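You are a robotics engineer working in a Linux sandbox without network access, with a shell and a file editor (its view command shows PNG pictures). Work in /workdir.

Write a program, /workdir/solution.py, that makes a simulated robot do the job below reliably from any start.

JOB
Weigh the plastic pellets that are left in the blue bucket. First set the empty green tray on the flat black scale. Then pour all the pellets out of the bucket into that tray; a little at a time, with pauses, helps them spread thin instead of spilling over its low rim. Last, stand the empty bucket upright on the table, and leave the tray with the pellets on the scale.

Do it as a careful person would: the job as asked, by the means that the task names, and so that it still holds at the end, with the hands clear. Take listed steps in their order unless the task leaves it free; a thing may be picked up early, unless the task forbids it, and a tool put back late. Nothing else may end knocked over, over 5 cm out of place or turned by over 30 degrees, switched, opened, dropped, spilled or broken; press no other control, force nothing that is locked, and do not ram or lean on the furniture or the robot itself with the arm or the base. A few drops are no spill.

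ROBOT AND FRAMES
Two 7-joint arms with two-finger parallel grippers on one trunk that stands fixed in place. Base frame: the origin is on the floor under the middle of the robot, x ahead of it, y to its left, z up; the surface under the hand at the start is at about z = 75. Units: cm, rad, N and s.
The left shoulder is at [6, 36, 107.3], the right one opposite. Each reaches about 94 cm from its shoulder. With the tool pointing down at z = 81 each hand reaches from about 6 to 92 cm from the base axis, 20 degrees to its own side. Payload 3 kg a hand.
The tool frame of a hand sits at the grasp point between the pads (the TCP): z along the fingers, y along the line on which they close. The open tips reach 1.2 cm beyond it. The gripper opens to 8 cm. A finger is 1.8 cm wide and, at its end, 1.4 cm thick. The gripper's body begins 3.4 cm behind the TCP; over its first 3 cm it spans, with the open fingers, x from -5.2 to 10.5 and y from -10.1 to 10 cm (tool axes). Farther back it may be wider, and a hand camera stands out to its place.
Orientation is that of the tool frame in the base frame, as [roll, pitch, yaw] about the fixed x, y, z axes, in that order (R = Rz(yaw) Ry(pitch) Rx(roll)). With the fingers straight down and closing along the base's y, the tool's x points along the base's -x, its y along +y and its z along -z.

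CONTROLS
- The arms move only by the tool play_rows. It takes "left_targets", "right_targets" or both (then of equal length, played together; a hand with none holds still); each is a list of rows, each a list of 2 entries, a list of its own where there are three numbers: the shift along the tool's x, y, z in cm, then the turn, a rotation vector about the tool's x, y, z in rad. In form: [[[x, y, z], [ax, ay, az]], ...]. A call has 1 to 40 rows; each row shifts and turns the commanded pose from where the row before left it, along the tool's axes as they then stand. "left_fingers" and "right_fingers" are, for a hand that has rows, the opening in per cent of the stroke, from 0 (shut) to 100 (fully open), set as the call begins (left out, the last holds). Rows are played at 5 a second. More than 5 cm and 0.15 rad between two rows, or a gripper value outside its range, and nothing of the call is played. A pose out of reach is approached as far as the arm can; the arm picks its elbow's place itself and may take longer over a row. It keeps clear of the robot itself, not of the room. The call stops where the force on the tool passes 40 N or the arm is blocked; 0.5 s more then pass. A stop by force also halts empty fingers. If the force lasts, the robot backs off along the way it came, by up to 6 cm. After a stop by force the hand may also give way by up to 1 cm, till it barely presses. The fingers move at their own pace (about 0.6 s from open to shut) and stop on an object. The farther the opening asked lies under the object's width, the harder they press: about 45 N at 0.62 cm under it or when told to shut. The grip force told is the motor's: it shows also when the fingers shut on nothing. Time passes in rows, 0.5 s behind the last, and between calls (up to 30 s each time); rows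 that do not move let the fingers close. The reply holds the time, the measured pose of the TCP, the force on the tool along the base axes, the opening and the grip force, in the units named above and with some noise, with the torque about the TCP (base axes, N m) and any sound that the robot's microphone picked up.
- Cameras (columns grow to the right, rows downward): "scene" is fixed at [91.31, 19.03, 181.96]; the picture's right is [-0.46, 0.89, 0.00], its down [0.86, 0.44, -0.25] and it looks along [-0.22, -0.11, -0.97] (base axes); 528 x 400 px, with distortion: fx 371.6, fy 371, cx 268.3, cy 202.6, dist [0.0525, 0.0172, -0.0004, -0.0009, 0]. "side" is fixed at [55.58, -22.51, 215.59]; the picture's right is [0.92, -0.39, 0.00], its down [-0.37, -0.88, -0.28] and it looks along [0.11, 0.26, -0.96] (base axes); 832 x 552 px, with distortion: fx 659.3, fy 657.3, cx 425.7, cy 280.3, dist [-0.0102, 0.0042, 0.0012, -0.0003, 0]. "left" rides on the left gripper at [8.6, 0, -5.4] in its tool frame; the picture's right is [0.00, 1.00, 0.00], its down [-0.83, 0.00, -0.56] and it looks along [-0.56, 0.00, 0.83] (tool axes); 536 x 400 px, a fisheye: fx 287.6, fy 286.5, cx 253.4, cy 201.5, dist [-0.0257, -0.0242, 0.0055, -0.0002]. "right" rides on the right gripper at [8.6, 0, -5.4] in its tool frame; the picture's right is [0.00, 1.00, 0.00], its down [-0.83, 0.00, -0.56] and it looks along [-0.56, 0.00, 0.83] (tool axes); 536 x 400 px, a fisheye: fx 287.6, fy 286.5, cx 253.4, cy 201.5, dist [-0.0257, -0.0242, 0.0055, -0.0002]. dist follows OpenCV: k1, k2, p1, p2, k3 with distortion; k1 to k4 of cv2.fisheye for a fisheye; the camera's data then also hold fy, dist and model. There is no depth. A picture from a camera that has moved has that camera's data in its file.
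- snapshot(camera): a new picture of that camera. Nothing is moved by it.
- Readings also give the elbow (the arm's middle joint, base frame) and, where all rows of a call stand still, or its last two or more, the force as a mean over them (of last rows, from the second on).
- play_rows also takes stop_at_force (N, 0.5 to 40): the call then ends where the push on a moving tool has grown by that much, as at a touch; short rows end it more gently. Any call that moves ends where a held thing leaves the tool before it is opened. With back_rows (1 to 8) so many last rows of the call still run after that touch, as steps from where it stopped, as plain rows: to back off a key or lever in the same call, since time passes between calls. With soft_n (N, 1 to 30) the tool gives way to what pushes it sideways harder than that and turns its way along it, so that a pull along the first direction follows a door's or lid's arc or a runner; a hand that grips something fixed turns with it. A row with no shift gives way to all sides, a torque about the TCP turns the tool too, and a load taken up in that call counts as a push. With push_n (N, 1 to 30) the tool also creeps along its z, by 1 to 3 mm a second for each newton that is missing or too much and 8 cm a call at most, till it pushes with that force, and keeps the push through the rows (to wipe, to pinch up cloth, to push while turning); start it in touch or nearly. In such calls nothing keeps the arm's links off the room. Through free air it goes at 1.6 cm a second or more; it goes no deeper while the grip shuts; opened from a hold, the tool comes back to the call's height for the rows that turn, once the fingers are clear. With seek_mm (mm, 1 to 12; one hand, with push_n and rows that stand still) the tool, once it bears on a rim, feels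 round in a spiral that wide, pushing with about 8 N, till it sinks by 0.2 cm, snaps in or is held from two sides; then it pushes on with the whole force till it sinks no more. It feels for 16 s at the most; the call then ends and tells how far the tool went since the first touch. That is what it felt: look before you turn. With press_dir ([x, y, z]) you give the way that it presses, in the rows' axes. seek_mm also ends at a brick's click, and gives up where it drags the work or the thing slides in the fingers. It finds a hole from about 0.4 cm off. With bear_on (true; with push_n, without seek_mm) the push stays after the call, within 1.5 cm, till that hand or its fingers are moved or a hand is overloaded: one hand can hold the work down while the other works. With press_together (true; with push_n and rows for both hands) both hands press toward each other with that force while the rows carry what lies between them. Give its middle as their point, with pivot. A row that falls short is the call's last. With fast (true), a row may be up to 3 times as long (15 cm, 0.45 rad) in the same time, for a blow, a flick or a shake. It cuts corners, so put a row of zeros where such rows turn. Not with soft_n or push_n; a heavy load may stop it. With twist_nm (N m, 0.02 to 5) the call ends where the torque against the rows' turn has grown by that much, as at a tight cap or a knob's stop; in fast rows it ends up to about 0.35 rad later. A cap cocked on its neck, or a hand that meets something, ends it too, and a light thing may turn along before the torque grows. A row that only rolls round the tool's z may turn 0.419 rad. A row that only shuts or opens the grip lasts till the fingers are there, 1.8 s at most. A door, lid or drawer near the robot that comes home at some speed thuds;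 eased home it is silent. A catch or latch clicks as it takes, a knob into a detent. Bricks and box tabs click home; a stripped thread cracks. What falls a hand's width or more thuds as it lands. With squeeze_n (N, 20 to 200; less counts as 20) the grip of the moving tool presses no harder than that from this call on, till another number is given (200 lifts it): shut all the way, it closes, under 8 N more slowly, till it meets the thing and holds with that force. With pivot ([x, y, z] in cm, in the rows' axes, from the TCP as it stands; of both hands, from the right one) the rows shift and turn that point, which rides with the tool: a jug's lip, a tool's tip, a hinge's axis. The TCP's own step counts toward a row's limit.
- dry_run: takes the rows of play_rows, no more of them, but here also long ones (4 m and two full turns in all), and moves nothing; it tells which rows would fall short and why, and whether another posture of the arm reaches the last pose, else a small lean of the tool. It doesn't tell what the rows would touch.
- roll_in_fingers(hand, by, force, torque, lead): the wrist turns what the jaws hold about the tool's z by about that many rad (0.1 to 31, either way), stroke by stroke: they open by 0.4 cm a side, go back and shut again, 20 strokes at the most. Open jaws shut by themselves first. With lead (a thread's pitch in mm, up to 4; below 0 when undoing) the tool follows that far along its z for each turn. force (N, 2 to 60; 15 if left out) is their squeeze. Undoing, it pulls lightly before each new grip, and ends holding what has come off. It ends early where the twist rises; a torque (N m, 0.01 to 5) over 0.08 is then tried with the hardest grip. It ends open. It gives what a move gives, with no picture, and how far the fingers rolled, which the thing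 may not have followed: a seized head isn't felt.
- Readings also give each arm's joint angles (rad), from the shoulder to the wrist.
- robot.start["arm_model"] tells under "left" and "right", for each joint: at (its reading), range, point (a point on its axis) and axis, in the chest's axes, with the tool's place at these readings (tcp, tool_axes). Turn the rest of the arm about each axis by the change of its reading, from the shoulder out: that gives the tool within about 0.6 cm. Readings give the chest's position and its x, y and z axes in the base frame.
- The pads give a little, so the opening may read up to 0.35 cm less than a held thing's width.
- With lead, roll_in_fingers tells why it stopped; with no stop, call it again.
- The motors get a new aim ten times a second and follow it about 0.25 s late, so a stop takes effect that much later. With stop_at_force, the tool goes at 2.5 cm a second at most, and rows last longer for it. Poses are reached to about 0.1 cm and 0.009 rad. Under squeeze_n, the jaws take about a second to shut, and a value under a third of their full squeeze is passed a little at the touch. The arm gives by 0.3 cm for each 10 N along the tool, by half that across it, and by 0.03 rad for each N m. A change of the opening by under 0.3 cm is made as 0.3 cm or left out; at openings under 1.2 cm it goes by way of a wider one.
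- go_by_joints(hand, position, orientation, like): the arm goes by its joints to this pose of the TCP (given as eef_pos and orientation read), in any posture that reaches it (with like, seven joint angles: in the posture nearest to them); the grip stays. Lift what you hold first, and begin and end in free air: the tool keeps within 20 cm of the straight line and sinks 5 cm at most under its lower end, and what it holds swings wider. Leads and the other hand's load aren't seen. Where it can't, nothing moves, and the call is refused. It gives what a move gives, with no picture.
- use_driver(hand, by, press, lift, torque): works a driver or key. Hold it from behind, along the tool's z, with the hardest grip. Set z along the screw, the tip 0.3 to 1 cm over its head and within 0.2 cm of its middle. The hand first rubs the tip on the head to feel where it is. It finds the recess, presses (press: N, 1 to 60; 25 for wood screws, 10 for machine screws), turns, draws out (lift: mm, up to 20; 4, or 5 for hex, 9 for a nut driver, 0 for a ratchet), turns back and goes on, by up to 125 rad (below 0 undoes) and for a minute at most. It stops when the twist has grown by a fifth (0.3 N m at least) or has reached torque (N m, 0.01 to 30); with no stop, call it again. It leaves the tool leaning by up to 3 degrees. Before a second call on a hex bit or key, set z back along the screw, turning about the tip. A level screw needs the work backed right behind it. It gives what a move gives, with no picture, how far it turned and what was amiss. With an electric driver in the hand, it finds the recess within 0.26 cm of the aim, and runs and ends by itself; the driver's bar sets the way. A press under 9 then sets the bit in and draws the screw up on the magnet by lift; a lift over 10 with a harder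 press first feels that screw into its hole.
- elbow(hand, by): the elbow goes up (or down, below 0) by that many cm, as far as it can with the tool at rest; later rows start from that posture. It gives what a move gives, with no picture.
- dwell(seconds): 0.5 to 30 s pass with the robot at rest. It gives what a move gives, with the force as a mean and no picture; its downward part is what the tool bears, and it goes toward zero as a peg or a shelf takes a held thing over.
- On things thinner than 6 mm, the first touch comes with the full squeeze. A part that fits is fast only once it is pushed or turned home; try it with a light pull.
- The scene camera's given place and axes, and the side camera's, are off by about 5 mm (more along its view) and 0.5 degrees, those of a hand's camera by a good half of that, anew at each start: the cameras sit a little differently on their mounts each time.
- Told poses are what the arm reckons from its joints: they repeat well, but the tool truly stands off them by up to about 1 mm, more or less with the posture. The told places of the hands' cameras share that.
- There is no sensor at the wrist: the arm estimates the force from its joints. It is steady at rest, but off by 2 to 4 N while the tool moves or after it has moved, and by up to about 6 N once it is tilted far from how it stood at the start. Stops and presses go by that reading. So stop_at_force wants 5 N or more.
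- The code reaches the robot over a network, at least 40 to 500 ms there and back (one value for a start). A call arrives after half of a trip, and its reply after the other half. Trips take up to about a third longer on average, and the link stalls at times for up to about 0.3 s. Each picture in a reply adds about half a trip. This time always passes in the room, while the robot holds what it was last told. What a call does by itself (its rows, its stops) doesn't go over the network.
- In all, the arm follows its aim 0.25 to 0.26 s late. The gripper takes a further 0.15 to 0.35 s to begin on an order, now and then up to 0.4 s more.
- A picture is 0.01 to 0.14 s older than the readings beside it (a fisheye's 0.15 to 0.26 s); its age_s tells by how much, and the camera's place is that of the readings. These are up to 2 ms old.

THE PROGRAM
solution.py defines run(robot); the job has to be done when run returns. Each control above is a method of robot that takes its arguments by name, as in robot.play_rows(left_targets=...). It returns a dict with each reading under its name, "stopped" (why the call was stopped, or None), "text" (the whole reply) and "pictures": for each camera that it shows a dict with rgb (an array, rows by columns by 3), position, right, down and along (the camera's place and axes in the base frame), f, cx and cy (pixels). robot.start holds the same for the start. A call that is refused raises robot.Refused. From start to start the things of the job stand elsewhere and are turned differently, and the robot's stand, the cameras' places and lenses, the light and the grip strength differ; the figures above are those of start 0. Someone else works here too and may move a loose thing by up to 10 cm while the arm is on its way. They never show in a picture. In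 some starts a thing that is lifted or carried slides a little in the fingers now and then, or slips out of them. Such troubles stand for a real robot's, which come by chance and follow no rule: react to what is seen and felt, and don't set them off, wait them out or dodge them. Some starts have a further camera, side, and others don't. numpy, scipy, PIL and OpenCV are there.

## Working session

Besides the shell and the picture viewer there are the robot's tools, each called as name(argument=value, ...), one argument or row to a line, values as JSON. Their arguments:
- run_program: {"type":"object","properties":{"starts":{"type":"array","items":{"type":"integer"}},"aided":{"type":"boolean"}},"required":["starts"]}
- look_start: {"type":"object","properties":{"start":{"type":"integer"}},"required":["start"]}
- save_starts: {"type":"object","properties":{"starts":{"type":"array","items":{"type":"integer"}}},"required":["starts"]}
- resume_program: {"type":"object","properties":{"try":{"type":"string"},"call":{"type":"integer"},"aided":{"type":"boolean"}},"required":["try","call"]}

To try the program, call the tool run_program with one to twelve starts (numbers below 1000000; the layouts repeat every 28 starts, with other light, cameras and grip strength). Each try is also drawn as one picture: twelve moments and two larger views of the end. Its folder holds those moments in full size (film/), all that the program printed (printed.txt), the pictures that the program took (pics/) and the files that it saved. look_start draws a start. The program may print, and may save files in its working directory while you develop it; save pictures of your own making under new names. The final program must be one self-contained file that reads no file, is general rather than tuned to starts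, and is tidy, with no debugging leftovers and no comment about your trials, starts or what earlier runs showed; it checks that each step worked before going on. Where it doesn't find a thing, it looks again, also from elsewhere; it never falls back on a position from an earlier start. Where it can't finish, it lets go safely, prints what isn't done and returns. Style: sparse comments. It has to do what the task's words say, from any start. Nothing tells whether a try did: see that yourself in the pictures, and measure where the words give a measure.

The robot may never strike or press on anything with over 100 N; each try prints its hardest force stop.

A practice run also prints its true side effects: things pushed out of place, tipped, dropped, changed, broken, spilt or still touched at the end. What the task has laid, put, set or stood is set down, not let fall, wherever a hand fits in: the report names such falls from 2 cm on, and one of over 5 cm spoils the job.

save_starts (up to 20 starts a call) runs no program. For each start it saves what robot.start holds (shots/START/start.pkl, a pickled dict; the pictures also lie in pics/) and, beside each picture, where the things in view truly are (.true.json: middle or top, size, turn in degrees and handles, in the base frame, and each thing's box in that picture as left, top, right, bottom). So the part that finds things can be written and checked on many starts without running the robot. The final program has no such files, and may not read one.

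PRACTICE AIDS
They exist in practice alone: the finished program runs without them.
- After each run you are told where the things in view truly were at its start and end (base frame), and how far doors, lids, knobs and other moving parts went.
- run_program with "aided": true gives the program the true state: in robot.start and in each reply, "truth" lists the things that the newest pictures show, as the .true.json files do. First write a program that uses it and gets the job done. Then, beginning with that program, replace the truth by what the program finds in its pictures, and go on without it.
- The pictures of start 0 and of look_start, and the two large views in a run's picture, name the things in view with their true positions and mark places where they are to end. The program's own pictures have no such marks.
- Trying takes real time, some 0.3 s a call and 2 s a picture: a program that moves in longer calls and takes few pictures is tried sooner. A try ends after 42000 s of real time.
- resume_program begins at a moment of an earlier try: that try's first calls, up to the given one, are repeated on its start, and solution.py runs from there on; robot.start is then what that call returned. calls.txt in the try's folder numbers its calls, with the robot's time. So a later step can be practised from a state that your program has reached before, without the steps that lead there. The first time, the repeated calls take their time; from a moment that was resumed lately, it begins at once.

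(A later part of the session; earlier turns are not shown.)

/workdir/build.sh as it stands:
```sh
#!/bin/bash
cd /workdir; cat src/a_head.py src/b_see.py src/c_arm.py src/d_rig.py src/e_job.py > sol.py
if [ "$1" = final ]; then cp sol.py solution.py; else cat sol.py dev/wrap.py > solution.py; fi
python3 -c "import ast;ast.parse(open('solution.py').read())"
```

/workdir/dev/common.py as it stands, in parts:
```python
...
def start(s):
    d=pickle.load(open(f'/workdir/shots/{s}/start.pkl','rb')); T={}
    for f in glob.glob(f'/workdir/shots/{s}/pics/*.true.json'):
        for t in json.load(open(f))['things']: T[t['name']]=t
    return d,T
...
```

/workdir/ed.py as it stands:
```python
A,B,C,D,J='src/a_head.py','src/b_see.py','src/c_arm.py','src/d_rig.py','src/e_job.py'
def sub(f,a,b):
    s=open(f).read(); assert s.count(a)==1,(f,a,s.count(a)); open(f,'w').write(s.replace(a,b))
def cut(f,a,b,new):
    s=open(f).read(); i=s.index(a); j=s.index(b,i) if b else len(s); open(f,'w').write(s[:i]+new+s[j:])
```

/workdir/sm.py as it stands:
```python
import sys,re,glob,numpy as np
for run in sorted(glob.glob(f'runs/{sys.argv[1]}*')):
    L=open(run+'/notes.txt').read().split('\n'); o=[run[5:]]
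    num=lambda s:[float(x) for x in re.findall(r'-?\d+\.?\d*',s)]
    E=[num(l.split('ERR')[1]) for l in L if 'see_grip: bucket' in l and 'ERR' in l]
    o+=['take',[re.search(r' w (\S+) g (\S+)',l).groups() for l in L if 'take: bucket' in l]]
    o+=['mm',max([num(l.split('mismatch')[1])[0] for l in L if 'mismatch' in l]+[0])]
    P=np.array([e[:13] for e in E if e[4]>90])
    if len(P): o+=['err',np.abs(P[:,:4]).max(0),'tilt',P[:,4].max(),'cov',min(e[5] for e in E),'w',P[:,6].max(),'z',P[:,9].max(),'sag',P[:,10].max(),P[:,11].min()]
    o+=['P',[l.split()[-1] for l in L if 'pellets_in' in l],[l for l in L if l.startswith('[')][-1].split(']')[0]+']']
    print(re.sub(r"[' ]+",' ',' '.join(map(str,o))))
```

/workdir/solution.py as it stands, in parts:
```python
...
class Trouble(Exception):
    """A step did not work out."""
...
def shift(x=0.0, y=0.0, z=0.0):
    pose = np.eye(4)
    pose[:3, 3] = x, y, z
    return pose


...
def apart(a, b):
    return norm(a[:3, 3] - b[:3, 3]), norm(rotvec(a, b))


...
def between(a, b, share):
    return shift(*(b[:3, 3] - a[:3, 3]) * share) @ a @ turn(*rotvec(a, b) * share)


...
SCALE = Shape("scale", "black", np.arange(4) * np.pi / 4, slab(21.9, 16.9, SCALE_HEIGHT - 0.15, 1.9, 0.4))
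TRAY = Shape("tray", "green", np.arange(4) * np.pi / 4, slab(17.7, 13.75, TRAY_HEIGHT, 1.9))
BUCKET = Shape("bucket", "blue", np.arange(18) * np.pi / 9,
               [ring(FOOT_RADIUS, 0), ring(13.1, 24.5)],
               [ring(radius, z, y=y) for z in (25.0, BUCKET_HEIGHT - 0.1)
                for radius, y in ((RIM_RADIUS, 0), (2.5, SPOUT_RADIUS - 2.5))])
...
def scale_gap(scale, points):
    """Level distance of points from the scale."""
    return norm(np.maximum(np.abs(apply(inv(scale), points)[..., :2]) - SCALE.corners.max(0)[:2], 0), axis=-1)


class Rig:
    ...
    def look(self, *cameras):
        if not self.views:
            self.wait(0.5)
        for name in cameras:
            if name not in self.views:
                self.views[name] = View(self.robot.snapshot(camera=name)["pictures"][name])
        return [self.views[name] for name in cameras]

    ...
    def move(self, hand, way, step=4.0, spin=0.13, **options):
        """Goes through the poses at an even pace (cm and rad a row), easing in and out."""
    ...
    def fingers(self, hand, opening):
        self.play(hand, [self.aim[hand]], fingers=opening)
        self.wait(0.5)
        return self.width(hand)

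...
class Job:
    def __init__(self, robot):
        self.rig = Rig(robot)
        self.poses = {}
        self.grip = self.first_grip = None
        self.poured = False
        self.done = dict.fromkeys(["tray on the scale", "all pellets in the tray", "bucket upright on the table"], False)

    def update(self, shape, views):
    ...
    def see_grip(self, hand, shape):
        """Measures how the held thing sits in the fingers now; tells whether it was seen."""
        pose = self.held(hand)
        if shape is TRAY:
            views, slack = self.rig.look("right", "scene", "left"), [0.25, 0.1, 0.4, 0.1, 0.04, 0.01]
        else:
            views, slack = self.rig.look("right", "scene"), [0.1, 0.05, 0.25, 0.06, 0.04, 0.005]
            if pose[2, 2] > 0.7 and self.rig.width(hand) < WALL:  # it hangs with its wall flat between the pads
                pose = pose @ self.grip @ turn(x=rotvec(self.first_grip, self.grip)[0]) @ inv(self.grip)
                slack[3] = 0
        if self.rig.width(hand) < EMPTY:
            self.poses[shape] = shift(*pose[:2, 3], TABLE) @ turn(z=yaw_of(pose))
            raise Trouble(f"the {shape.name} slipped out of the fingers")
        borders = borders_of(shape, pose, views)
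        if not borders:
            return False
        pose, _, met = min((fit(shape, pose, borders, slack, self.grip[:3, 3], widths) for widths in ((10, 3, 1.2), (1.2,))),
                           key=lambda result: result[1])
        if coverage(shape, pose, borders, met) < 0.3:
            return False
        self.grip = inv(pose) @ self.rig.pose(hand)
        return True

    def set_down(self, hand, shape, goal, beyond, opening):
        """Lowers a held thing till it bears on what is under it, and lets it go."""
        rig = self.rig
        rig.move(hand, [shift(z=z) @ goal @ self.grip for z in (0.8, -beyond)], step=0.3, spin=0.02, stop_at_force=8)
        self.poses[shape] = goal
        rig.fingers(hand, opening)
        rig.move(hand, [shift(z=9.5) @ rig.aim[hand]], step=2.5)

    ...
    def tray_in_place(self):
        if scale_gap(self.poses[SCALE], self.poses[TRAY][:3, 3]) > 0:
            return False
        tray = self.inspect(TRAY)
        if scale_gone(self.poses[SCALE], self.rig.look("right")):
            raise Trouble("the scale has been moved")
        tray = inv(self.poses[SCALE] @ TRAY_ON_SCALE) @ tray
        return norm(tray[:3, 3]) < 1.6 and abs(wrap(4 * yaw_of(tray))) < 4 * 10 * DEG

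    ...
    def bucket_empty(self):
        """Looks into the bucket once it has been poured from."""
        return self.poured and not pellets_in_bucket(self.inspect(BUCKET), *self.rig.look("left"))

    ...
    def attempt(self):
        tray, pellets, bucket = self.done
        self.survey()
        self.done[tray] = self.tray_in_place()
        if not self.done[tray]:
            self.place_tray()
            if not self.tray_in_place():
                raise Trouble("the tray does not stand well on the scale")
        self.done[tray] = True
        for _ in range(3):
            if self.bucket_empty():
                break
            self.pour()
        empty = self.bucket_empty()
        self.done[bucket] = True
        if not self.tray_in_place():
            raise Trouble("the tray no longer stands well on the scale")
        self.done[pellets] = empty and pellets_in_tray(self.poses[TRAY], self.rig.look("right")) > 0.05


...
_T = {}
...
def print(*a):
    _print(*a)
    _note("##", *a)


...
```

run_program(
  starts=[56,57,59],
  aided=true,
)

```text
start 56: the program ran to its end; ended at 214 s after 201 calls; force stops 0; side effects: none; picture: runs/017_start56/film.png
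truly, at the start (base frame, cm): finished parts tray middle [73.0, -23.0, 77.0], turned 0.0 degrees; pellet scale middle [73.1, 9.5, 75.9], turned 91.0 degrees; bucket middle [75.0, 35.0, 88.2], turned 0.0 degrees; aisle row first table top top [144.0, 7.0, 75.0], turned 0.0 degrees; bucket handle middle [75.0, 21.7, 98.8], turned to 93.0 degrees (shut 93.0, open -93.0); pellet scale tare button middle [81.6, 15.1, 76.9], slid to -0.0 (shut 0.0, open 0.2)
truly, at the end (base frame, cm): finished parts tray middle [71.6, 9.8, 78.8], turned 1.0 degrees; pellet scale middle [73.1, 9.5, 75.9], turned 91.0 degrees; bucket middle [74.3, 35.0, 88.2], turned 0.0 degrees; aisle row first table top top [144.0, 7.0, 75.0], turned 0.0 degrees; bucket handle middle [74.2, 21.7, 98.8], turned to 93.0 degrees (shut 93.0, open -93.0); pellet scale tare button middle [81.6, 15.1, 76.9], slid to -0.0 (shut 0.0, open 0.2)
truly, parts that move: bucket handle turns from 93 (shut) to -93 (open) degrees: 93 at the start, 87 to 93 on the way, 93 at the end; pellet scale tare button slides from 0 (shut) to 2 (open) mm: -0 at the start, -0 to -0 on the way, -0 at the end
Done.

start 57: the program ran to its end; ended at 210 s after 201 calls; force stops 0; side effects: none; picture: runs/017_start57/film.png
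truly, at the start (base frame, cm): finished parts tray middle [73.0, -28.0, 77.0], turned 0.0 degrees; pellet scale middle [75.0, -2.0, 75.9], turned 90.0 degrees; bucket middle [63.3, 29.9, 88.2], turned 85.0 degrees; aisle row first table top top [144.0, 2.0, 75.0], turned 0.0 degrees; bucket handle middle [76.5, 28.7, 98.8], turned to 93.0 degrees (shut 93.0, open -93.0)
truly, at the end (base frame, cm): finished parts tray middle [73.6, -2.0, 78.8], turned -1.0 degrees; pellet scale middle [75.0, -2.0, 75.9], turned 90.0 degrees; bucket middle [63.1, 30.3, 88.2], turned -2.0 degrees; aisle row first table top top [144.0, 2.0, 75.0], turned 0.0 degrees; bucket handle middle [62.7, 17.0, 98.8], turned to 93.0 degrees (shut 93.0, open -93.0); pellet scale tare button middle [83.6, 3.5, 76.9], slid to -0.0 (shut 0.0, open 0.2)
truly, parts that move: bucket handle turns from 93 (shut) to -93 (open) degrees: 93 at the start, 87.5 to 93 on the way, 93 at the end; pellet scale tare button slides from 0 (shut) to 2 (open) mm: -0 at the start, -0 to -0 on the way, -0 at the end
Done.

start 59: the program ran to its end; ended at 260 s after 201 calls; force stops 0; side effects: none; picture: runs/017_start59/film.png
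truly, at the start (base frame, cm): finished parts tray middle [68.0, -33.0, 77.0], turned 0.0 degrees; pellet scale middle [70.0, -7.0, 75.9], turned 90.0 degrees; bucket middle [58.7, 20.0, 88.2], turned -85.0 degrees; aisle row first table top top [139.0, -3.0, 75.0], turned 0.0 degrees; bucket handle middle [45.5, 18.9, 98.8], turned to 93.0 degrees (shut 93.0, open -93.0); pellet scale tare button middle [78.6, -1.5, 76.9], slid to -0.0 (shut 0.0, open 0.2)
truly, at the end (base frame, cm): finished parts tray middle [68.1, -6.7, 78.8], turned 1.0 degrees; pellet scale middle [70.0, -7.0, 75.9], turned 90.0 degrees; bucket middle [58.5, 20.3, 88.2], turned 0.0 degrees; aisle row first table top top [139.0, -3.0, 75.0], turned 0.0 degrees; bucket handle middle [58.5, 7.1, 98.8], turned to 93.0 degrees (shut 93.0, open -93.0); pellet scale tare button middle [78.6, -1.5, 76.9], slid to -0.0 (shut 0.0, open 0.2)
truly, parts that move: bucket handle turns from 93 (shut) to -93 (open) degrees: 93 at the start, 87.5 to 93 on the way, 93 at the end; pellet scale tare button slides from 0 (shut) to 2 (open) mm: -0 at the start, -0 to -0 on the way, -0 at the end
Done.
```

```bash
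cd /workdir && python3 - <<'E'
from ed import *
sub(J,"        self.poured = False\n","        self.poured = False\n        self.fallen = set()\n")
sub(J,'''            raise Trouble(f"the {shape.name} slipped''','''            self.fallen.add(shape)
            raise Trouble(f"the {shape.name} slipped''')
sub(J,"        self.poses[shape] = goal\n","        self.poses[shape] = goal\n        self.fallen.discard(shape)\n")
sub(J,"            if self.bucket_empty():\n","            if self.bucket_empty() and BUCKET not in self.fallen:\n")
sub(J,"        if scale_gap(self.poses[SCALE], self.poses[TRAY][:3, 3]) > 0:\n","        if TRAY in self.fallen or scale_gap(self.poses[SCALE], self.poses[TRAY][:3, 3]) > 0:\n")
E
cat > dev/inj1.py <<'E'

_carry = Job.carry
_n = [0]
def _c(self, hand, shape, poses, **pace):
    if shape is TRAY and apart(poses[0], poses[-1])[0] > 10 and not _n[0]:
        _n[0] = 1
        left = (7, 11, 15)[int(abs(self.rig.robot.start["right_eef_pos"][0]) * 100) % 3]
        p = between(poses[0], poses[-1], 1 - left / apart(poses[0], poses[-1])[0])
        self.rig.move(hand, [p @ self.grip], **pace)
        self.rig.fingers(hand, 30); self.rig.move(hand, [shift(z=3) @ self.rig.aim[hand]]); self.rig.fingers(hand, 0)
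        self.rig.look("scene"); print("dropped", left, _T["finished parts tray"]["tilt"])
    return _carry(self, hand, shape, poses, **pace)
Job.carry = _c
E
./build.sh; cat dev/inj1.py >> solution.py; python3 sm.py 017; cat dev/p2.py
```

```text
017_start56 take [( 0.38 , 26.1 )] mm 0.0 err [1.1 0.7 0.4 2. ] tilt 138.0 cov 0.54 w 0.52 z 23.2 sag 7.0 -2.0 P [ 0 , 0 , 0.53 ] [201 214s]
017_start57 take [( 0.37 , 35.2 )] mm 0.0 err [0.3 0.5 0.4 2. ] tilt 138.0 cov 0.62 w 0.44 z 24.1 sag 3.0 -2.0 P [ 0 , 0 , 0.60 ] [201 210s]
017_start59 take [( 0.38 , 38.9 )] mm 0.0 err [0.3 0.6 0.4 1. ] tilt 137.0 cov 0.71 w 0.41 z 23.9 sag 3.0 -1.0 P [ 0 , 0 , 0.61 ] [201 260s]
import sys; sys.path.insert(0,'dev'); sys.path.insert(0,'.')
import p1,sol
from sol import *
old=Rig.travel
def tr(self,hand,goals,bucket=None,fingers=None):
    r0=self.rate
    def rate(*a,**k):
        r=r0(*a,**k); print(hand,'from',self.aim[hand][:3,3],np.round(self.joints(hand),2).tolist()); 
        m=r[0].reshape(len(goals),-1)
        for g,x in zip(goals,m): print('   ',g[:3,3],g[:3,2],np.round(x,2).tolist())
        return r
    self.rate=rate
    try: return old(self,hand,goals,bucket,fingers)
    finally: self.rate=r0
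Rig.travel=tr
for s in sys.argv[1:]: p1.test(int(s))
```

run_program(
  starts=[58,60,62,63],
  aided=true,
)

```text
start 58: the program ran to its end; ended at 321 s after 241 calls; force stops 0; side effects: none; picture: runs/018_start58/film.png
truly, at the start (base frame, cm): finished parts tray middle [73.0, -28.0, 77.0], turned 0.0 degrees; pellet scale middle [65.7, 3.0, 75.9], turned 73.0 degrees; bucket middle [75.0, 30.0, 88.2], turned 0.0 degrees; aisle row first table top top [144.0, 2.0, 75.0], turned 0.0 degrees; bucket handle middle [75.0, 16.7, 98.8], turned to 93.0 degrees (shut 93.0, open -93.0); pellet scale tare button middle [75.5, 5.8, 76.9], slid to -0.0 (shut 0.0, open 0.2)
truly, at the end (base frame, cm): finished parts tray middle [70.4, 4.8, 79.0], turned -9.0 degrees; pellet scale middle [67.7, 4.5, 75.9], turned 82.0 degrees; bucket middle [73.6, 30.2, 88.2], turned 0.0 degrees; aisle row first table top top [144.0, 2.0, 75.0], turned 0.0 degrees; bucket handle middle [73.8, 16.9, 98.8], turned to 93.0 degrees (shut 93.0, open -93.0); pellet scale tare button middle [77.0, 8.7, 76.9], slid to -0.0 (shut 0.0, open 0.2)
truly, parts that move: bucket handle turns from 93 (shut) to -93 (open) degrees: 93 at the start, 87.5 to 93 on the way, 93 at the end; pellet scale tare button slides from 0 (shut) to 2 (open) mm: -0 at the start, -0 to 0.7 on the way, -0 at the end
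dropped 7 0
Starting over: the tray slipped out of the fingers
  !![75] heard: click
Done.

start 60: the program ran to its end; ended at 298 s after 257 calls; force stops 0; side effects: none; picture: runs/018_start60/film.png
truly, at the start (base frame, cm): finished parts tray middle [73.0, -28.0, 77.0], turned 0.0 degrees; pellet scale middle [62.0, 1.3, 75.9], turned -1.0 degrees; bucket middle [75.0, 30.0, 88.2], turned 0.0 degrees; aisle row first table top top [144.0, 2.0, 75.0], turned 0.0 degrees; bucket handle middle [75.0, 16.7, 98.8], turned to 93.0 degrees (shut 93.0, open -93.0); pellet scale tare button middle [67.4, -7.4, 76.9], slid to -0.0 (shut 0.0, open 0.2)
truly, at the end (base frame, cm): finished parts tray middle [62.4, 3.1, 78.8], turned 89.0 degrees; pellet scale middle [62.0, 1.3, 75.9], turned -1.0 degrees; bucket middle [75.1, 29.5, 88.2], turned -1.0 degrees; aisle row first table top top [144.0, 2.0, 75.0], turned 0.0 degrees; bucket handle middle [75.0, 16.2, 98.8], turned to 93.0 degrees (shut 93.0, open -93.0); pellet scale tare button middle [67.4, -7.4, 76.9], slid to -0.0 (shut 0.0, open 0.2)
truly, parts that move: bucket handle turns from 93 (shut) to -93 (open) degrees: 93 at the start, 86.9 to 93 on the way, 93 at the end; pellet scale tare button slides from 0 (shut) to 2 (open) mm: -0 at the start, -0 to -0 on the way, -0 at the end
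Starting over: the fingers met something at the tray
  !![41] heard: click
dropped 11 2
Starting over: the tray slipped out of the fingers
Done.

start 62: the program ran to its end; ended at 239 s after 241 calls; force stops 0; side effects: none; picture: runs/018_start62/film.png
truly, at the start (base frame, cm): finished parts tray middle [68.0, -28.0, 77.0], turned 0.0 degrees; pellet scale middle [52.4, 1.1, 75.9], turned -55.0 degrees; bucket middle [70.0, 30.0, 88.2], turned 0.0 degrees; aisle row first table top top [139.0, 2.0, 75.0], turned 0.0 degrees; bucket handle middle [70.0, 16.7, 98.8], turned to 93.0 degrees (shut 93.0, open -93.0); pellet scale tare button middle [48.5, -8.3, 76.9], slid to -0.0 (shut 0.0, open 0.2)
truly, at the end (base frame, cm): finished parts tray middle [53.9, 2.1, 78.8], turned 36.0 degrees; pellet scale middle [52.4, 1.1, 75.9], turned -55.0 degrees; bucket middle [69.7, 29.7, 88.2], turned -1.0 degrees; aisle row first table top top [139.0, 2.0, 75.0], turned 0.0 degrees; pellet scale tare button middle [48.5, -8.3, 76.9], slid to -0.0 (shut 0.0, open 0.2); bucket handle middle [69.5, 16.4, 98.8], turned to 93.0 degrees (shut 93.0, open -93.0)
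truly, parts that move: bucket handle turns from 93 (shut) to -93 (open) degrees: 93 at the start, 87.5 to 93 on the way, 93 at the end; pellet scale tare button slides from 0 (shut) to 2 (open) mm: -0 at the start, -0 to -0 on the way, -0 at the end
dropped 15 7
Starting over: the tray slipped out of the fingers
Done.

start 63: the program ran to its end; ended at 496 s after 290 calls; force stops 1, the hardest at 40 N; side effects: none; picture: runs/018_start63/film.png
truly, at the start (base frame, cm): finished parts tray middle [68.0, -23.0, 77.0], turned 0.0 degrees; pellet scale middle [78.6, 13.4, 75.9], turned 92.0 degrees; bucket middle [53.9, 44.4, 88.2], turned 160.0 degrees; aisle row first table top top [139.0, 7.0, 75.0], turned 0.0 degrees; bucket handle middle [58.4, 56.9, 98.8], turned to 93.0 degrees (shut 93.0, open -93.0)
truly, at the end (base frame, cm): finished parts tray middle [77.3, 13.2, 78.8], turned 2.0 degrees; pellet scale middle [78.7, 13.3, 75.9], turned 91.0 degrees; bucket middle [58.7, 45.5, 88.2], turned 0.0 degrees; aisle row first table top top [139.0, 7.0, 75.0], turned 0.0 degrees; bucket handle middle [58.8, 32.2, 98.8], turned to 93.0 degrees (shut 93.0, open -93.0); pellet scale tare button middle [87.1, 19.0, 76.9], slid to -0.0 (shut 0.0, open 0.2)
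truly, parts that move: bucket handle turns from 93 (shut) to -93 (open) degrees: 93 at the start, 86.9 to 93 on the way, 93 at the end; pellet scale tare button slides from 0 (shut) to 2 (open) mm: -0 at the start, -0 to -0 on the way, -0 at the end
dropped 11 11
  !![32] stopped in row 29 (right hand): the force on the tool passed its limit at 40 N (the readings are from after th
Starting over: the tray slipped out of the fingers
  !![84] right hand out of reach, approached as far as the arm can: row 3 (row 3: the arm is stretched; short by 0.8 cm
Starting over: the bucket is no longer where it was
Done.
```

```bash
cd /workdir && ./build.sh && wc -l src/*.py && cat src/a_head.py src/b_see.py
```

```text
   86 src/a_head.py
  289 src/b_see.py
   71 src/c_arm.py
  119 src/d_rig.py
  446 src/e_job.py
 1011 total
"""Set the green tray on the scale, pour the bucket's pellets into it, stand the bucket back.

Lengths are in cm, angles in rad, poses are 4 x 4 matrices in the robot's base frame.
"""
import itertools

import cv2
import numpy as np
from numpy.linalg import inv, norm
from scipy.optimize import least_squares
from scipy.spatial import ConvexHull
from scipy.spatial.transform import Rotation

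DEG = np.pi / 180
TABLE = 75.0
SCALE_HEIGHT, TRAY_HEIGHT, BUCKET_HEIGHT = 1.8, 4.0, 26.3
FOOT_RADIUS, RIM_RADIUS, BAIL_RADIUS, SPOUT_RADIUS = 10.2, 14.0, 14.6, 15.0


class Trouble(Exception):
    """A step did not work out."""


# ---------------------------------------------------------------- geometry

def shift(x=0.0, y=0.0, z=0.0):
    pose = np.eye(4)
    pose[:3, 3] = x, y, z
    return pose


def turn(x=0.0, y=0.0, z=0.0):
    pose = np.eye(4)
    pose[:3, :3] = Rotation.from_rotvec([x, y, z]).as_matrix()
    return pose


def apply(pose, points):
    return np.asarray(points, float) @ pose[:3, :3].T + pose[:3, 3]


def yaw_of(pose):
    return np.arctan2(pose[1, 0], pose[0, 0])


def wrap(angle):
    return (angle + np.pi) % (2 * np.pi) - np.pi


def rotvec(a, b):
    return Rotation.from_matrix(a[:3, :3].T @ b[:3, :3]).as_rotvec()


def apart(a, b):
    return norm(a[:3, 3] - b[:3, 3]), norm(rotvec(a, b))


def near(a, b, distance, angle):
    gap, twist = apart(a, b)
    return gap < distance and twist < angle


def at_height(pose, z):
    return shift(z=z - pose[2, 3]) @ pose


def between(a, b, share):
    return shift(*(b[:3, 3] - a[:3, 3]) * share) @ a @ turn(*rotvec(a, b) * share)


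def swing(a, b, long_way=False, count=10):
    """Poses from a to b, turning about the vertical the short or the long way round."""
    _, _, z, w = Rotation.from_matrix(b[:3, :3] @ a[:3, :3].T).as_quat()
    angle = wrap(2 * np.arctan2(z, w))
    if long_way:
        angle -= np.copysign(2 * np.pi, angle)

    def spun(pose, by):
        return shift(*pose[:3, 3]) @ turn(z=by) @ shift(*-pose[:3, 3]) @ pose

    b = spun(b, -angle)
    return [spun(between(a, b, share), angle * share) for share in np.linspace(0, 1, count + 1)[1:]]


DOWN = turn(y=np.pi)


# ---------------------------------------------------------------- seeing

class View:
    """A picture with its camera model and colour masks."""

    def __init__(self, picture):
        self.eye = np.array(picture["position"], float)
        self.axes = np.array([picture["right"], picture["down"], picture["along"]], float)
        self.lens = np.array([[picture["f"], 0, picture["cx"]],
                              [0, picture.get("fy", picture["f"]), picture["cy"]], [0, 0, 1]], float)
        self.fisheye = picture.get("model") == "fisheye"
        self.dist = np.array(picture.get("dist", np.zeros(5)), float)
        self.rgb = cv2.GaussianBlur(np.asarray(picture["rgb"], np.float32), (0, 0), 0.7)
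        red, green, blue = self.rgb.transpose(2, 0, 1) + 6
        self.wood = (red > 1.28 * blue) & (red > 1.05 * green)
        light = 140.0
        if self.wood.sum() > 500:
            light = np.median(green[self.wood])
            self.wood &= blue < 1.26 * red * np.median((blue / red)[self.wood])
        self.masks = {"green": (green > 1.22 * red) & (green > 1.12 * blue),
                      "blue": (blue > 1.3 * green) & (blue > 1.22 * red)}
        self.masks["black"] = ((red < 1.17 * blue) & (green < 0.8 * light)
                               & (blue < 1.42 * green) & ~self.masks["green"])

    def pixels(self, points):
        """Where the points show, and whether they lie within the picture."""
        local = (np.reshape(points, (-1, 3)) - self.eye) @ self.axes.T
        ahead = local[:, 2] > (0.5 if self.fisheye else 0.6) * norm(local, axis=1)
        local[~ahead] = 0, 0, 1
        x, y = (local[:, :2] / local[:, 2:]).T
        r2, k = x * x + y * y + 1e-12, self.dist
        if self.fisheye:
            angle = np.arctan(np.sqrt(r2))
            gain = angle * np.polyval([*k[3::-1], 1], angle ** 2) / np.sqrt(r2)
            x, y = x * gain, y * gain
        else:
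            gain = np.polyval([k[4], k[1], k[0], 1], r2) + 2 * (k[2] * y + k[3] * x)
            x, y = x * gain + k[3] * r2, y * gain + k[2] * r2
        spots = np.c_[x, y] * np.diag(self.lens)[:2] + self.lens[:2, 2]
        size = np.array(self.rgb.shape[1::-1]) - 1
        return np.clip(spots, 0, size), ahead & np.all((spots >= 0) & (spots <= size), 1)

    def sample(self, image, points):
        spots, inside = self.pixels(points)
        columns, rows = np.rint(spots).astype(int).T
        return image[rows, columns], inside

    def rays(self, spots):
        undistort = cv2.fisheye.undistortPoints if self.fisheye else cv2.undistortPoints
        flat = undistort(np.array(spots, float).reshape(-1, 1, 2), self.lens, self.dist).reshape(-1, 2)
        rays = np.c_[flat, np.ones(len(flat))] @ self.axes
        return rays / norm(rays, axis=1, keepdims=True)

    def patch(self, colour, points):
        """The filled areas of a colour that cover a fair share of the points."""
        mask = cv2.morphologyEx(self.masks[colour].astype(np.uint8), cv2.MORPH_OPEN, np.ones((3, 3), np.uint8))
        count, labels = cv2.connectedComponents(mask)
        hit, inside = self.sample(labels, points)
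        votes = np.bincount(hit[inside], minlength=count)
        votes[0] = 0
        mask = (votes > 0.03 * inside.sum())[labels].astype(np.uint8)
        outlines, _ = cv2.findContours(mask, cv2.RETR_EXTERNAL, cv2.CHAIN_APPROX_NONE)
        return cv2.drawContours(mask, outlines, -1, 1, -1)

    def border(self, mask, on_wood, most=220):
        """Rays through the border of a mask, each moved onto the strongest change of colour."""
        outlines, _ = cv2.findContours(mask, cv2.RETR_EXTERNAL, cv2.CHAIN_APPROX_NONE)
        if not outlines:
            return np.zeros((0, 3))
        spots = np.vstack(outlines)[:, 0].astype(float)
        along = np.vstack([np.roll(line, -3, 0) - np.roll(line, 3, 0) for line in outlines])[:, 0]
        keep = np.all((spots > 4) & (spots < np.array(mask.shape[::-1]) - 5), 1) & along.any(1)
        if self.fisheye:
            keep &= norm(spots - self.lens[:2, 2], axis=1) < 0.95 * self.lens[0, 0]
        if on_wood:
            keep &= cv2.dilate(self.wood.astype(np.uint8), np.ones((7, 7), np.uint8))[tuple(spots.astype(int).T[::-1])] > 0
        keep = np.flatnonzero(keep)[::1 + keep.sum() // most]
        if len(keep) < 20:
            return np.zeros((0, 3))
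        outward = along[keep, ::-1] * [-1, 1] / norm(along[keep], axis=1, keepdims=True)
        steps = np.arange(-2, 4.1, 0.5)
        probe = (spots[keep, None] + steps[:, None] * outward[:, None]).astype(np.float32)
        change = norm(np.diff(cv2.remap(self.rgb, probe, None, cv2.INTER_LINEAR), axis=1), axis=2) ** 3 + 1e-6
        offset = change @ (steps[:-1] + 0.25) / change.sum(1)
        return self.rays(spots[keep] + offset[:, None] * outward)


class Hull:
    """A convex piece of a thing."""

    def __init__(self, corners):
        hull = ConvexHull(corners)
        self.corners, self.planes = corners, hull.equations
        self.edges = np.array([(face, other, *np.delete(hull.simplices[face], k))
                               for face, others in enumerate(hull.neighbors)
                               for k, other in enumerate(others) if face < other])

    def outside(self, eye, rays):
        """The angle by which each ray passes the piece; below 0 where it hits."""
        front = self.planes @ [*eye, 1] > 0
        ends = self.corners[self.edges[front[self.edges[:, 0]] != front[self.edges[:, 1]], 2:]] - eye
        if not len(ends):
            return -np.ones(len(rays))
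        normals = np.cross(ends[:, 0], ends[:, 1])
        normals *= (np.sign(normals @ (eye - self.corners.mean(0))) / (norm(normals, axis=1) + 1e-12))[:, None]
        return (rays @ normals.T).max(1)


class Shape:
    """A thing as convex pieces, in a frame at the middle of its foot."""

    def __init__(self, name, colour, yaws, *pieces):
        self.name, self.colour, self.yaws = name, colour, yaws
        self.hulls = [Hull(np.vstack(piece)) for piece in pieces]
        self.corners = np.vstack([hull.corners for hull in self.hulls])
        self.height = self.corners[:, 2].max()
        middle = np.array([0, 0, self.height / 2])
        self.core = np.vstack([middle + share * (self.hulls[0].corners - middle) for share in (0.3, 0.55, 0.7, 0.85)])

    def outside(self, pose, eye, rays):
        eye, rays = (eye - pose[:3, 3]) @ pose[:3, :3], rays @ pose[:3, :3]
        return np.min([hull.outside(eye, rays) for hull in self.hulls], 0)


def ring(radius, z, count=48, x=0.0, y=0.0):
    angles = np.arange(count) * 2 * np.pi / count
    return np.c_[x + radius * np.cos(angles), y + radius * np.sin(angles), np.full(count, z)]


def slab(length, width, height, radius, foot=0.0):
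    return [ring(radius, z, 12, x * (length / 2 - radius), y * (width / 2 - radius))
            for x, y, z in itertools.product((-1, 1), (-1, 1), (foot, height))]


# The scale's display lies toward its +x, the bucket's spout toward its +y and its bail opposite.
SCALE = Shape("scale", "black", np.arange(4) * np.pi / 4, slab(21.9, 16.9, SCALE_HEIGHT - 0.15, 1.9, 0.4))
TRAY = Shape("tray", "green", np.arange(4) * np.pi / 4, slab(17.7, 13.75, TRAY_HEIGHT, 1.9))
BUCKET = Shape("bucket", "blue", np.arange(18) * np.pi / 9,
               [ring(FOOT_RADIUS, 0), ring(13.1, 24.5)],
               [ring(radius, z, y=y) for z in (25.0, BUCKET_HEIGHT - 0.1)
                for radius, y in ((RIM_RADIUS, 0), (2.5, SPOUT_RADIUS - 2.5))])


def search(shape, views, around=None):
    """The place on the table, near a given pose, that the views agree on best for a thing; or None."""
    xs, ys = np.arange(15, 118.0), np.arange(-75, 76.0)
    grid = np.stack(np.meshgrid(xs, ys, [0.0], indexing="ij"), -1).reshape(-1, 3)
    radius = np.hypot(*np.mgrid[-20:21, -20:21])

    def mean(image, z, inner, outer):
        values, inside = view.sample(image, grid + [0, 0, TABLE + z])
        kernel = ((radius >= inner) & (radius <= outer)).astype(np.float32)
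        return cv2.filter2D((values * inside).astype(np.float32).reshape(len(xs), -1), -1, kernel / kernel.sum())

    score = 0
    for view in views:
        mask = view.masks[shape.colour]
        for z in (0, shape.height):
            level = shape.corners[np.abs(shape.corners[:, 2] - z) < 0.5, :2]
            inner, outer = np.abs(level).max(0).min(), norm(level, axis=1).max()
            score = score + (mean(mask - 1.0 * view.wood, z, 0, inner) - mean(mask, z, outer + 1, outer + 5)) / 2
    if around is not None:
        score = score * (norm(grid[:, :2] - around[:2, 3], axis=1) < 16).reshape(score.shape)
    score = score[10:-15, 10:-10]
    row, column = np.unravel_index(score.argmax(), score.shape)
    return shift(xs[row + 10], ys[column + 10], TABLE) if score.max() > 0.25 else None


def fit(shape, pose, borders, slack, pivot=(0, 0, 0), widths=(6, 1.2)):
    """Moves a pose within about its slack (three shifts, three turns) till its outline meets the borders.

    Each view may turn a little, as its camera's mount is not known exactly.
    """
    free, slack = np.flatnonzero(slack), np.array(slack)

    def placed(values):
        change = np.zeros(6)
        change[free] = values[:len(free)] * slack[free]
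        return pose @ shift(*(change[:3] + pivot)) @ turn(*change[3:]) @ shift(*-np.array(pivot))

    def misses(values):
        guess = placed(values)
        for (view, rays), error in zip(borders, values[len(free):].reshape(-1, 3)):
            error = error * (1 if view.fisheye else 2)
            eye = view.eye + 0.3 * error[2] * view.axes[2]
            yield shape.outside(guess, eye, rays + 0.005 * error[:2] @ view.axes[:2]) * view.lens[0, 0]

    def residuals(values, width):
        return np.concatenate([values] + [0.7 * np.sign(miss) * np.sqrt(np.log1p((miss / width) ** 2))
                                          for miss in misses(values)])

    values = np.zeros(len(free) + 3 * len(borders))
    for width in widths:
        result = least_squares(residuals, values, args=(width,), max_nfev=20, ftol=1e-3, x_scale="jac")
        values = result.x
    return placed(values), result.cost, [np.abs(miss) < 2.5 for miss in misses(values)]


def borders_of(shape, pose, views):
    core = apply(pose, shape.core)
    borders = [(view, view.border(view.patch(shape.colour, core), shape is SCALE)) for view in views]
    return [(view, rays) for view, rays in borders if len(rays)]


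def coverage(shape, pose, borders, met):
    """The best share of the way round a thing on which one view's border meets its outline."""
    best = 0.0
    for (view, rays), good in zip(borders, met):
        bare, inside = view.sample(view.wood, apply(pose, shape.core))
        if bare[inside].mean() < 0.1:
            across = np.linalg.svd([apply(pose, [0, 0, shape.height / 2]) - view.eye])[2][1:]
            angles = np.arctan2(*(across @ rays[good].T))
            best = max(best, np.mean(np.histogram(angles, 24, (-np.pi, np.pi))[0] > 1))
    return best


def locate(shape, views, guess, any_yaw=True):
    """The pose of a standing thing near a guess, and how well its outline was seen (0 to 1)."""
    borders = borders_of(shape, guess, views)
    if not borders:
        return guess, 0.0
    slack = (10, 10, 0, 0, 0, 1)
    if any_yaw:
        guess = fit(shape, guess, borders, slack, widths=(8,))[0]
        guess = min((fit(shape, guess @ turn(z=yaw), borders, slack, widths=(3,)) for yaw in shape.yaws),
                    key=lambda result: result[1])[0]
    pose, _, met = fit(shape, guess, borders, slack, widths=(1.2,) if any_yaw else (6, 1.2))
    return pose, coverage(shape, pose, borders, met)


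def mismatch(shape, pose, view):
    """The share of a close view that shows table where a thing should be, or the thing where it should not."""
    spots = np.argwhere(np.ones(view.wood.shape)[::8, ::8])[:, ::-1] * 8
    spots = spots[norm(spots - view.lens[:2, 2], axis=1) < 0.9 * view.lens[0, 0]]
    angle, index = shape.outside(pose, view.eye, view.rays(spots)), tuple(spots.T[::-1])
    shown = view.patch(shape.colour, apply(pose, shape.core))[index] > 0
    return np.mean((angle < -0.08) & view.wood[index] | (angle > 0.08) & shown)


def scale_gone(pose, views):
    """Whether bare table shows where the scale stood."""
    for view in views:
        length, width = SCALE.corners.max(0)[:2] - 0.8 - 0.018 * norm(view.eye - pose[:3, 3])
        top = apply(pose, list(itertools.product(np.linspace(-length, length, 15), np.linspace(-width, width, 13), [1.2])))
        bare, inside = view.sample(view.wood & (view.patch("green", top) == 0) & (view.patch("blue", top) == 0), top)
        if np.mean(bare & inside) > 0.06:
            return True
    return False


def display_ahead(pose, views):
    """The scale's pose, turned so that the end with the bright display is its +x."""
    spots = np.array([(x, y, SCALE_HEIGHT) for x in (7.8, 8.6, 9.4) for y in np.linspace(-2.6, 2.6, 9)])

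    def shine(guess):
        total = 0.0
        for view in views:
            colour, inside = view.sample(view.rgb, apply(guess, spots))
            around = [np.median(view.sample(view.rgb, apply(guess, spots * [1, 0.3, 1] + [0, y, 0]))[0]) for y in (-6, 6)]
            total += np.mean(inside & (colour[:, 1] > colour[:, 0]) & (colour[:, 0] > 1.4 * max(around)))
        return total

    return max((pose, pose @ turn(z=np.pi)), key=shine)


def pellets_in_bucket(pose, view):
    """About how many pellets show as bright specks on the bucket's floor and on the ledge in its spout."""
    def zone(points):
        outline = cv2.convexHull(np.rint(view.pixels(apply(pose, points))[0]).astype(np.int32))
        return cv2.fillConvexPoly(np.zeros(view.wood.shape, np.uint8), outline, 1) > 0

    shade = cv2.GaussianBlur(view.rgb[..., :2].mean(2), (0, 0), 0.7)
    contrast = shade - cv2.medianBlur(np.rint(shade).astype(np.uint8), 11)
    specks = (contrast > 9) & (contrast == cv2.dilate(contrast, np.ones((5, 5), np.uint8)))
    ledge = zone(np.vstack([ring(13.6, 25.6)[9:16], ring(12.2, 23.0)[9:16]])) & ~view.masks["blue"]
    return int(np.sum(specks & (ledge | zone(ring(FOOT_RADIUS + 1, 0.5)))))


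def pellets_in_tray(pose, views):
    """The share of the tray's floor that pellets cover, in the view that is least hidden."""
    floor = apply(pose, [(x, y, 0.5) for x in np.linspace(-6, 6, 25) for y in np.linspace(-5, 5, 21)])
    shares = []
    for view in views:
        green, inside = view.sample(view.masks["green"], floor)
        if inside.all():
            shares.append(1 - green.mean())
    return min(shares, default=0.0)
```

```bash
cd /workdir && cat src/c_arm.py src/d_rig.py
```

```text
# ---------------------------------------------------------------- arm model

class Arm:
    """Kinematics of one arm, for many postures at a time."""

    LINKS = 8  # the balls that cover the arm itself; the others cover the gripper

    def __init__(self, start, hand):
        model = start["arm_model"][hand]
        axes, origin = np.array(start["chest axes"]).T, np.array(start["chest position"])
        self.rest = np.array(model["at"])
        self.low, self.high = np.array(model["range"]).T
        self.points = np.array(model["point"] + [model["tcp"]]) @ axes.T + origin
        self.axes = np.array(model["axis"]) @ axes.T
        self.tool = axes @ np.array(model["tool_axes"]).T
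        self.inward = -1 if hand == "left" else 1

    def forward(self, joints):
        turned = np.tile(np.eye(3), (len(joints), 1, 1))
        points, axes = [np.tile(self.points[0], (len(joints), 1))], []
        for i, axis in enumerate(self.axes):
            axes.append(turned @ axis)
            turned = turned @ Rotation.from_rotvec(np.outer(joints[:, i] - self.rest[i], axis)).as_matrix()
            points.append(points[-1] + turned @ (self.points[i + 1] - self.points[i]))
        return turned @ self.tool, np.stack(points, 1), np.stack(axes, 1)

    def solve(self, joints, goals, rounds=5):
        """Joints near the given ones that reach the goals, and by how far they miss."""
        lever = 30.0
        for _ in range(rounds):
            tool, points, axes = self.forward(joints)
            twist = Rotation.from_matrix(goals[:, :3, :3] @ tool.transpose(0, 2, 1)).as_rotvec()
            error = np.hstack([goals[:, :3, 3] - points[:, 7], lever * twist])
            moves = np.concatenate([np.cross(axes, points[:, 7:] - points[:, :7]), lever * axes], 2)
            for _ in range(2):
                gram = moves.transpose(0, 2, 1) @ moves + np.eye(6)
                step = (moves @ np.linalg.solve(gram, error[..., None]))[..., 0]
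                moves[(joints <= self.low) & (step < 0) | (joints >= self.high) & (step > 0)] = 0
            step /= np.maximum(1, np.abs(step).max(1, keepdims=True) / 0.3)
            joints = np.clip(joints + step, self.low, self.high)
        return joints, norm(error, axis=1)

    def slack(self, joints):
        """How far the joints are from their stops and the elbow from being stretched."""
        stops = np.minimum(joints - self.low, self.high - joints).min(1)
        return np.minimum(stops, joints[:, 3] - 0.55)

    def balls(self, joints):
        """Centres and radii of balls that cover the arm from the elbow to the gripper's body."""
        tool, points, axes = self.forward(joints)
        elbow, wrist, tcp = points[:, 3], points[:, 4], points[:, 7]
        fore = axes[:, 4] * np.sign(np.sum(axes[:, 4] * (elbow - wrist), 1, keepdims=True))
        balls = [(elbow, 8), (wrist + 30 * fore, 6.5), (wrist + 22 * fore, 6), (wrist, 5.5),
                 (wrist + 7 * self.inward * axes[:, 5], 6), (wrist + 7 * self.inward * axes[:, 5] + 12 * fore, 5)]
        for place, radius in [((0, 0, -24.2), 5.2), ((0, 0, -15), 5), ((0, 7.5, -7), 3), ((0, -7.5, -7), 3),
                              ((8.6, 0, -6), 2.5)]:
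            balls.append((tcp + tool @ place, radius))
        return np.stack([centre for centre, _ in balls], 1), np.array([radius for _, radius in balls])

    def follow(self, joints, paths):
        """Joints along each path of tool poses, and its least slack (below 0: out of reach)."""
        paths = np.asarray(paths)
        joints = np.broadcast_to(joints, (len(paths), 7))
        trace, slack = [], np.full(len(paths), np.inf)
        for goals in paths.transpose(1, 0, 2, 3):
            joints, miss = self.solve(joints, goals)
            slack = np.minimum(slack, np.where(miss > 0.3, -0.1 * miss, self.slack(joints)))
            trace.append(joints)
        return np.stack(trace, 1), slack


def bucket_gap(buckets, centres, radii):
    """Gap between balls (..., n, 3) and the bucket with its bail, at poses (..., 4, 4)."""
    local = (centres - buckets[..., None, :3, 3]) @ buckets[..., :3, :3]
    z = local[..., 2]
    radial = norm(local[..., :2], axis=-1) - np.interp(z, [0, 14, 22], [FOOT_RADIUS, 12, BAIL_RADIUS + 1])
    return (np.hypot(np.maximum(radial, 0), np.maximum(np.abs(z - 13.25) - 13.25, 0)) - radii).min(-1)


def scale_gap(scale, points):
    """Level distance of points from the scale."""
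    return norm(np.maximum(np.abs(apply(inv(scale), points)[..., :2]) - SCALE.corners.max(0)[:2], 0), axis=-1)


class Rig:
    """Moves the hands to poses in the base frame and takes pictures."""

    def __init__(self, robot):
        self.robot, self.reading = robot, robot.start
        self.arms = {hand: Arm(robot.start, hand) for hand in ("left", "right")}
        self.aim = {hand: self.pose(hand) for hand in self.arms}
        self.fixed = [name for name in robot.start["pictures"] if name not in self.arms]
        self.views = {name: View(picture) for name, picture in robot.start["pictures"].items()}

    def pose(self, hand):
        pose = shift(*self.reading[hand + "_eef_pos"])
        pose[:3, :3] = Rotation.from_euler("xyz", self.reading[hand + "_orientation"]).as_matrix()
        return pose

    def joints(self, hand):
        return np.array(self.reading[hand + "_joint angles"])

    def width(self, hand):
        return self.reading[hand + "_gripper_width"]

    def wait(self, seconds):
        self.reading, self.views = self.robot.dwell(seconds=seconds), {}

    def look(self, *cameras):
        if not self.views:
            self.wait(0.5)
        for name in cameras:
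            if name not in self.views:
                self.views[name] = View(self.robot.snapshot(camera=name)["pictures"][name])
        return [self.views[name] for name in cameras]

    def play(self, hand, poses, fingers=None, **options):
        """Plays one row for each pose and tells whether the hand got to the last."""
        rows = [[apply(inv(a), b[:3, 3]).tolist(), rotvec(a, b).tolist()] for a, b in zip([self.aim[hand], *poses], poses)]
        if fingers is not None:
            options[hand + "_fingers"] = fingers
        self.reading, self.views = self.robot.play_rows(**{hand + "_targets": rows}, **options), {}
        arrived = not self.reading["stopped"] and near(self.pose(hand), poses[-1], 0.8, 0.07)
        self.aim[hand] = poses[-1] if arrived else self.pose(hand)
        return arrived

    def move(self, hand, way, step=4.0, spin=0.13, **options):
        """Goes through the poses at an even pace (cm and rad a row), easing in and out."""
        way = [self.aim[hand], *way]
        marks = np.cumsum([0] + [max(np.divide(apart(a, b), (step, spin))) + 1e-6 for a, b in zip(way, way[1:])])
        stops = np.linspace(0, marks[-1], int(marks[-1] // 37) + 2)
        for begin, end in zip(stops, stops[1:]):
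            pace = np.convolve(np.ones(int(end - begin) + 1), np.ones(3))
            places = np.interp(begin + (end - begin) * np.cumsum(pace) / pace.sum(), marks, np.arange(len(way)))
            legs = np.minimum(places.astype(int), len(way) - 2)
            if not self.play(hand, [between(way[i], way[i + 1], at - i) for i, at in zip(legs, places)], **options):
                return False
        return True

    def fingers(self, hand, opening):
        self.play(hand, [self.aim[hand]], fingers=opening)
        self.wait(0.5)
        return self.width(hand)

    def rate(self, hand, paths, bucket=None, count=None):
        """A margin for each path, above 0 where it is in reach and clear; and the balls along it.

        Only the first count balls are kept off the bucket, for a hand that holds it.
        """
        trace, margin = self.arms[hand].follow(self.joints(hand), paths)
        centres, radii = self.arms[hand].balls(trace.reshape(-1, 7))
        centres = centres.reshape(*trace.shape[:2], -1, 3)
        links = slice(Arm.LINKS)
        margin = np.minimum(margin, 0.1 * ((centres[..., links, 2] - radii[links]).min((1, 2)) - TABLE - 1))
        if bucket is not None:
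            gaps = bucket_gap(np.asarray(bucket), centres[..., :count, :], radii[:count])
            margin = np.minimum(margin, 0.1 * (gaps.min(1) - 1))
        return margin, centres, radii

    def route(self, hand, goals, bucket):
        """A way through free air to the first of the goals that is well in reach, or None."""
        here, high = self.aim[hand], TABLE + BUCKET_HEIGHT + 7
        paths, costs = [], []
        for (rank, goal), long_way, over in itertools.product(enumerate(goals), (False, True), (False, True)):
            z = max(here[2, 3], goal[2, 3], over * high)
            first = at_height(here, z if over else max(here[2, 3], min(z, high)))
            paths.append([first, *swing(first, at_height(goal, z if over else goal[2, 3]), long_way, 14), goal])
            costs.append(0.1 * rank / len(goals) + 0.05 * long_way + 0.03 * over)
        margin = self.rate(hand, paths, bucket)[0]
        best = np.argmax(np.minimum(margin, 0.2) - costs - (margin < 0))
        return paths[best] if margin[best] > -0.05 else None

    def travel(self, hand, goals, bucket=None, fingers=None):
        """Takes an empty hand to one of the goals, by way of its first posture if need be."""
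        for _ in range(2):
            way = self.route(hand, goals, bucket)
            if way and self.move(hand, way, fingers=fingers):
                return
            self.move(hand, [at_height(self.aim[hand], max(self.aim[hand][2, 3], TABLE + BUCKET_HEIGHT + 14))])
            self.unwind(hand)
        raise Trouble(f"the {hand} hand found no way to its goal")

    def unwind(self, hand):
        """Brings an empty hand back to its first posture, high over the table."""
        arm = self.arms[hand]
        self.reading = self.robot.go_by_joints(hand=hand, position=[55, -28 * arm.inward, 120],
                                               orientation=[np.pi, 0, np.pi], like=arm.rest.tolist())
        self.aim[hand], self.views = self.pose(hand), {}
```

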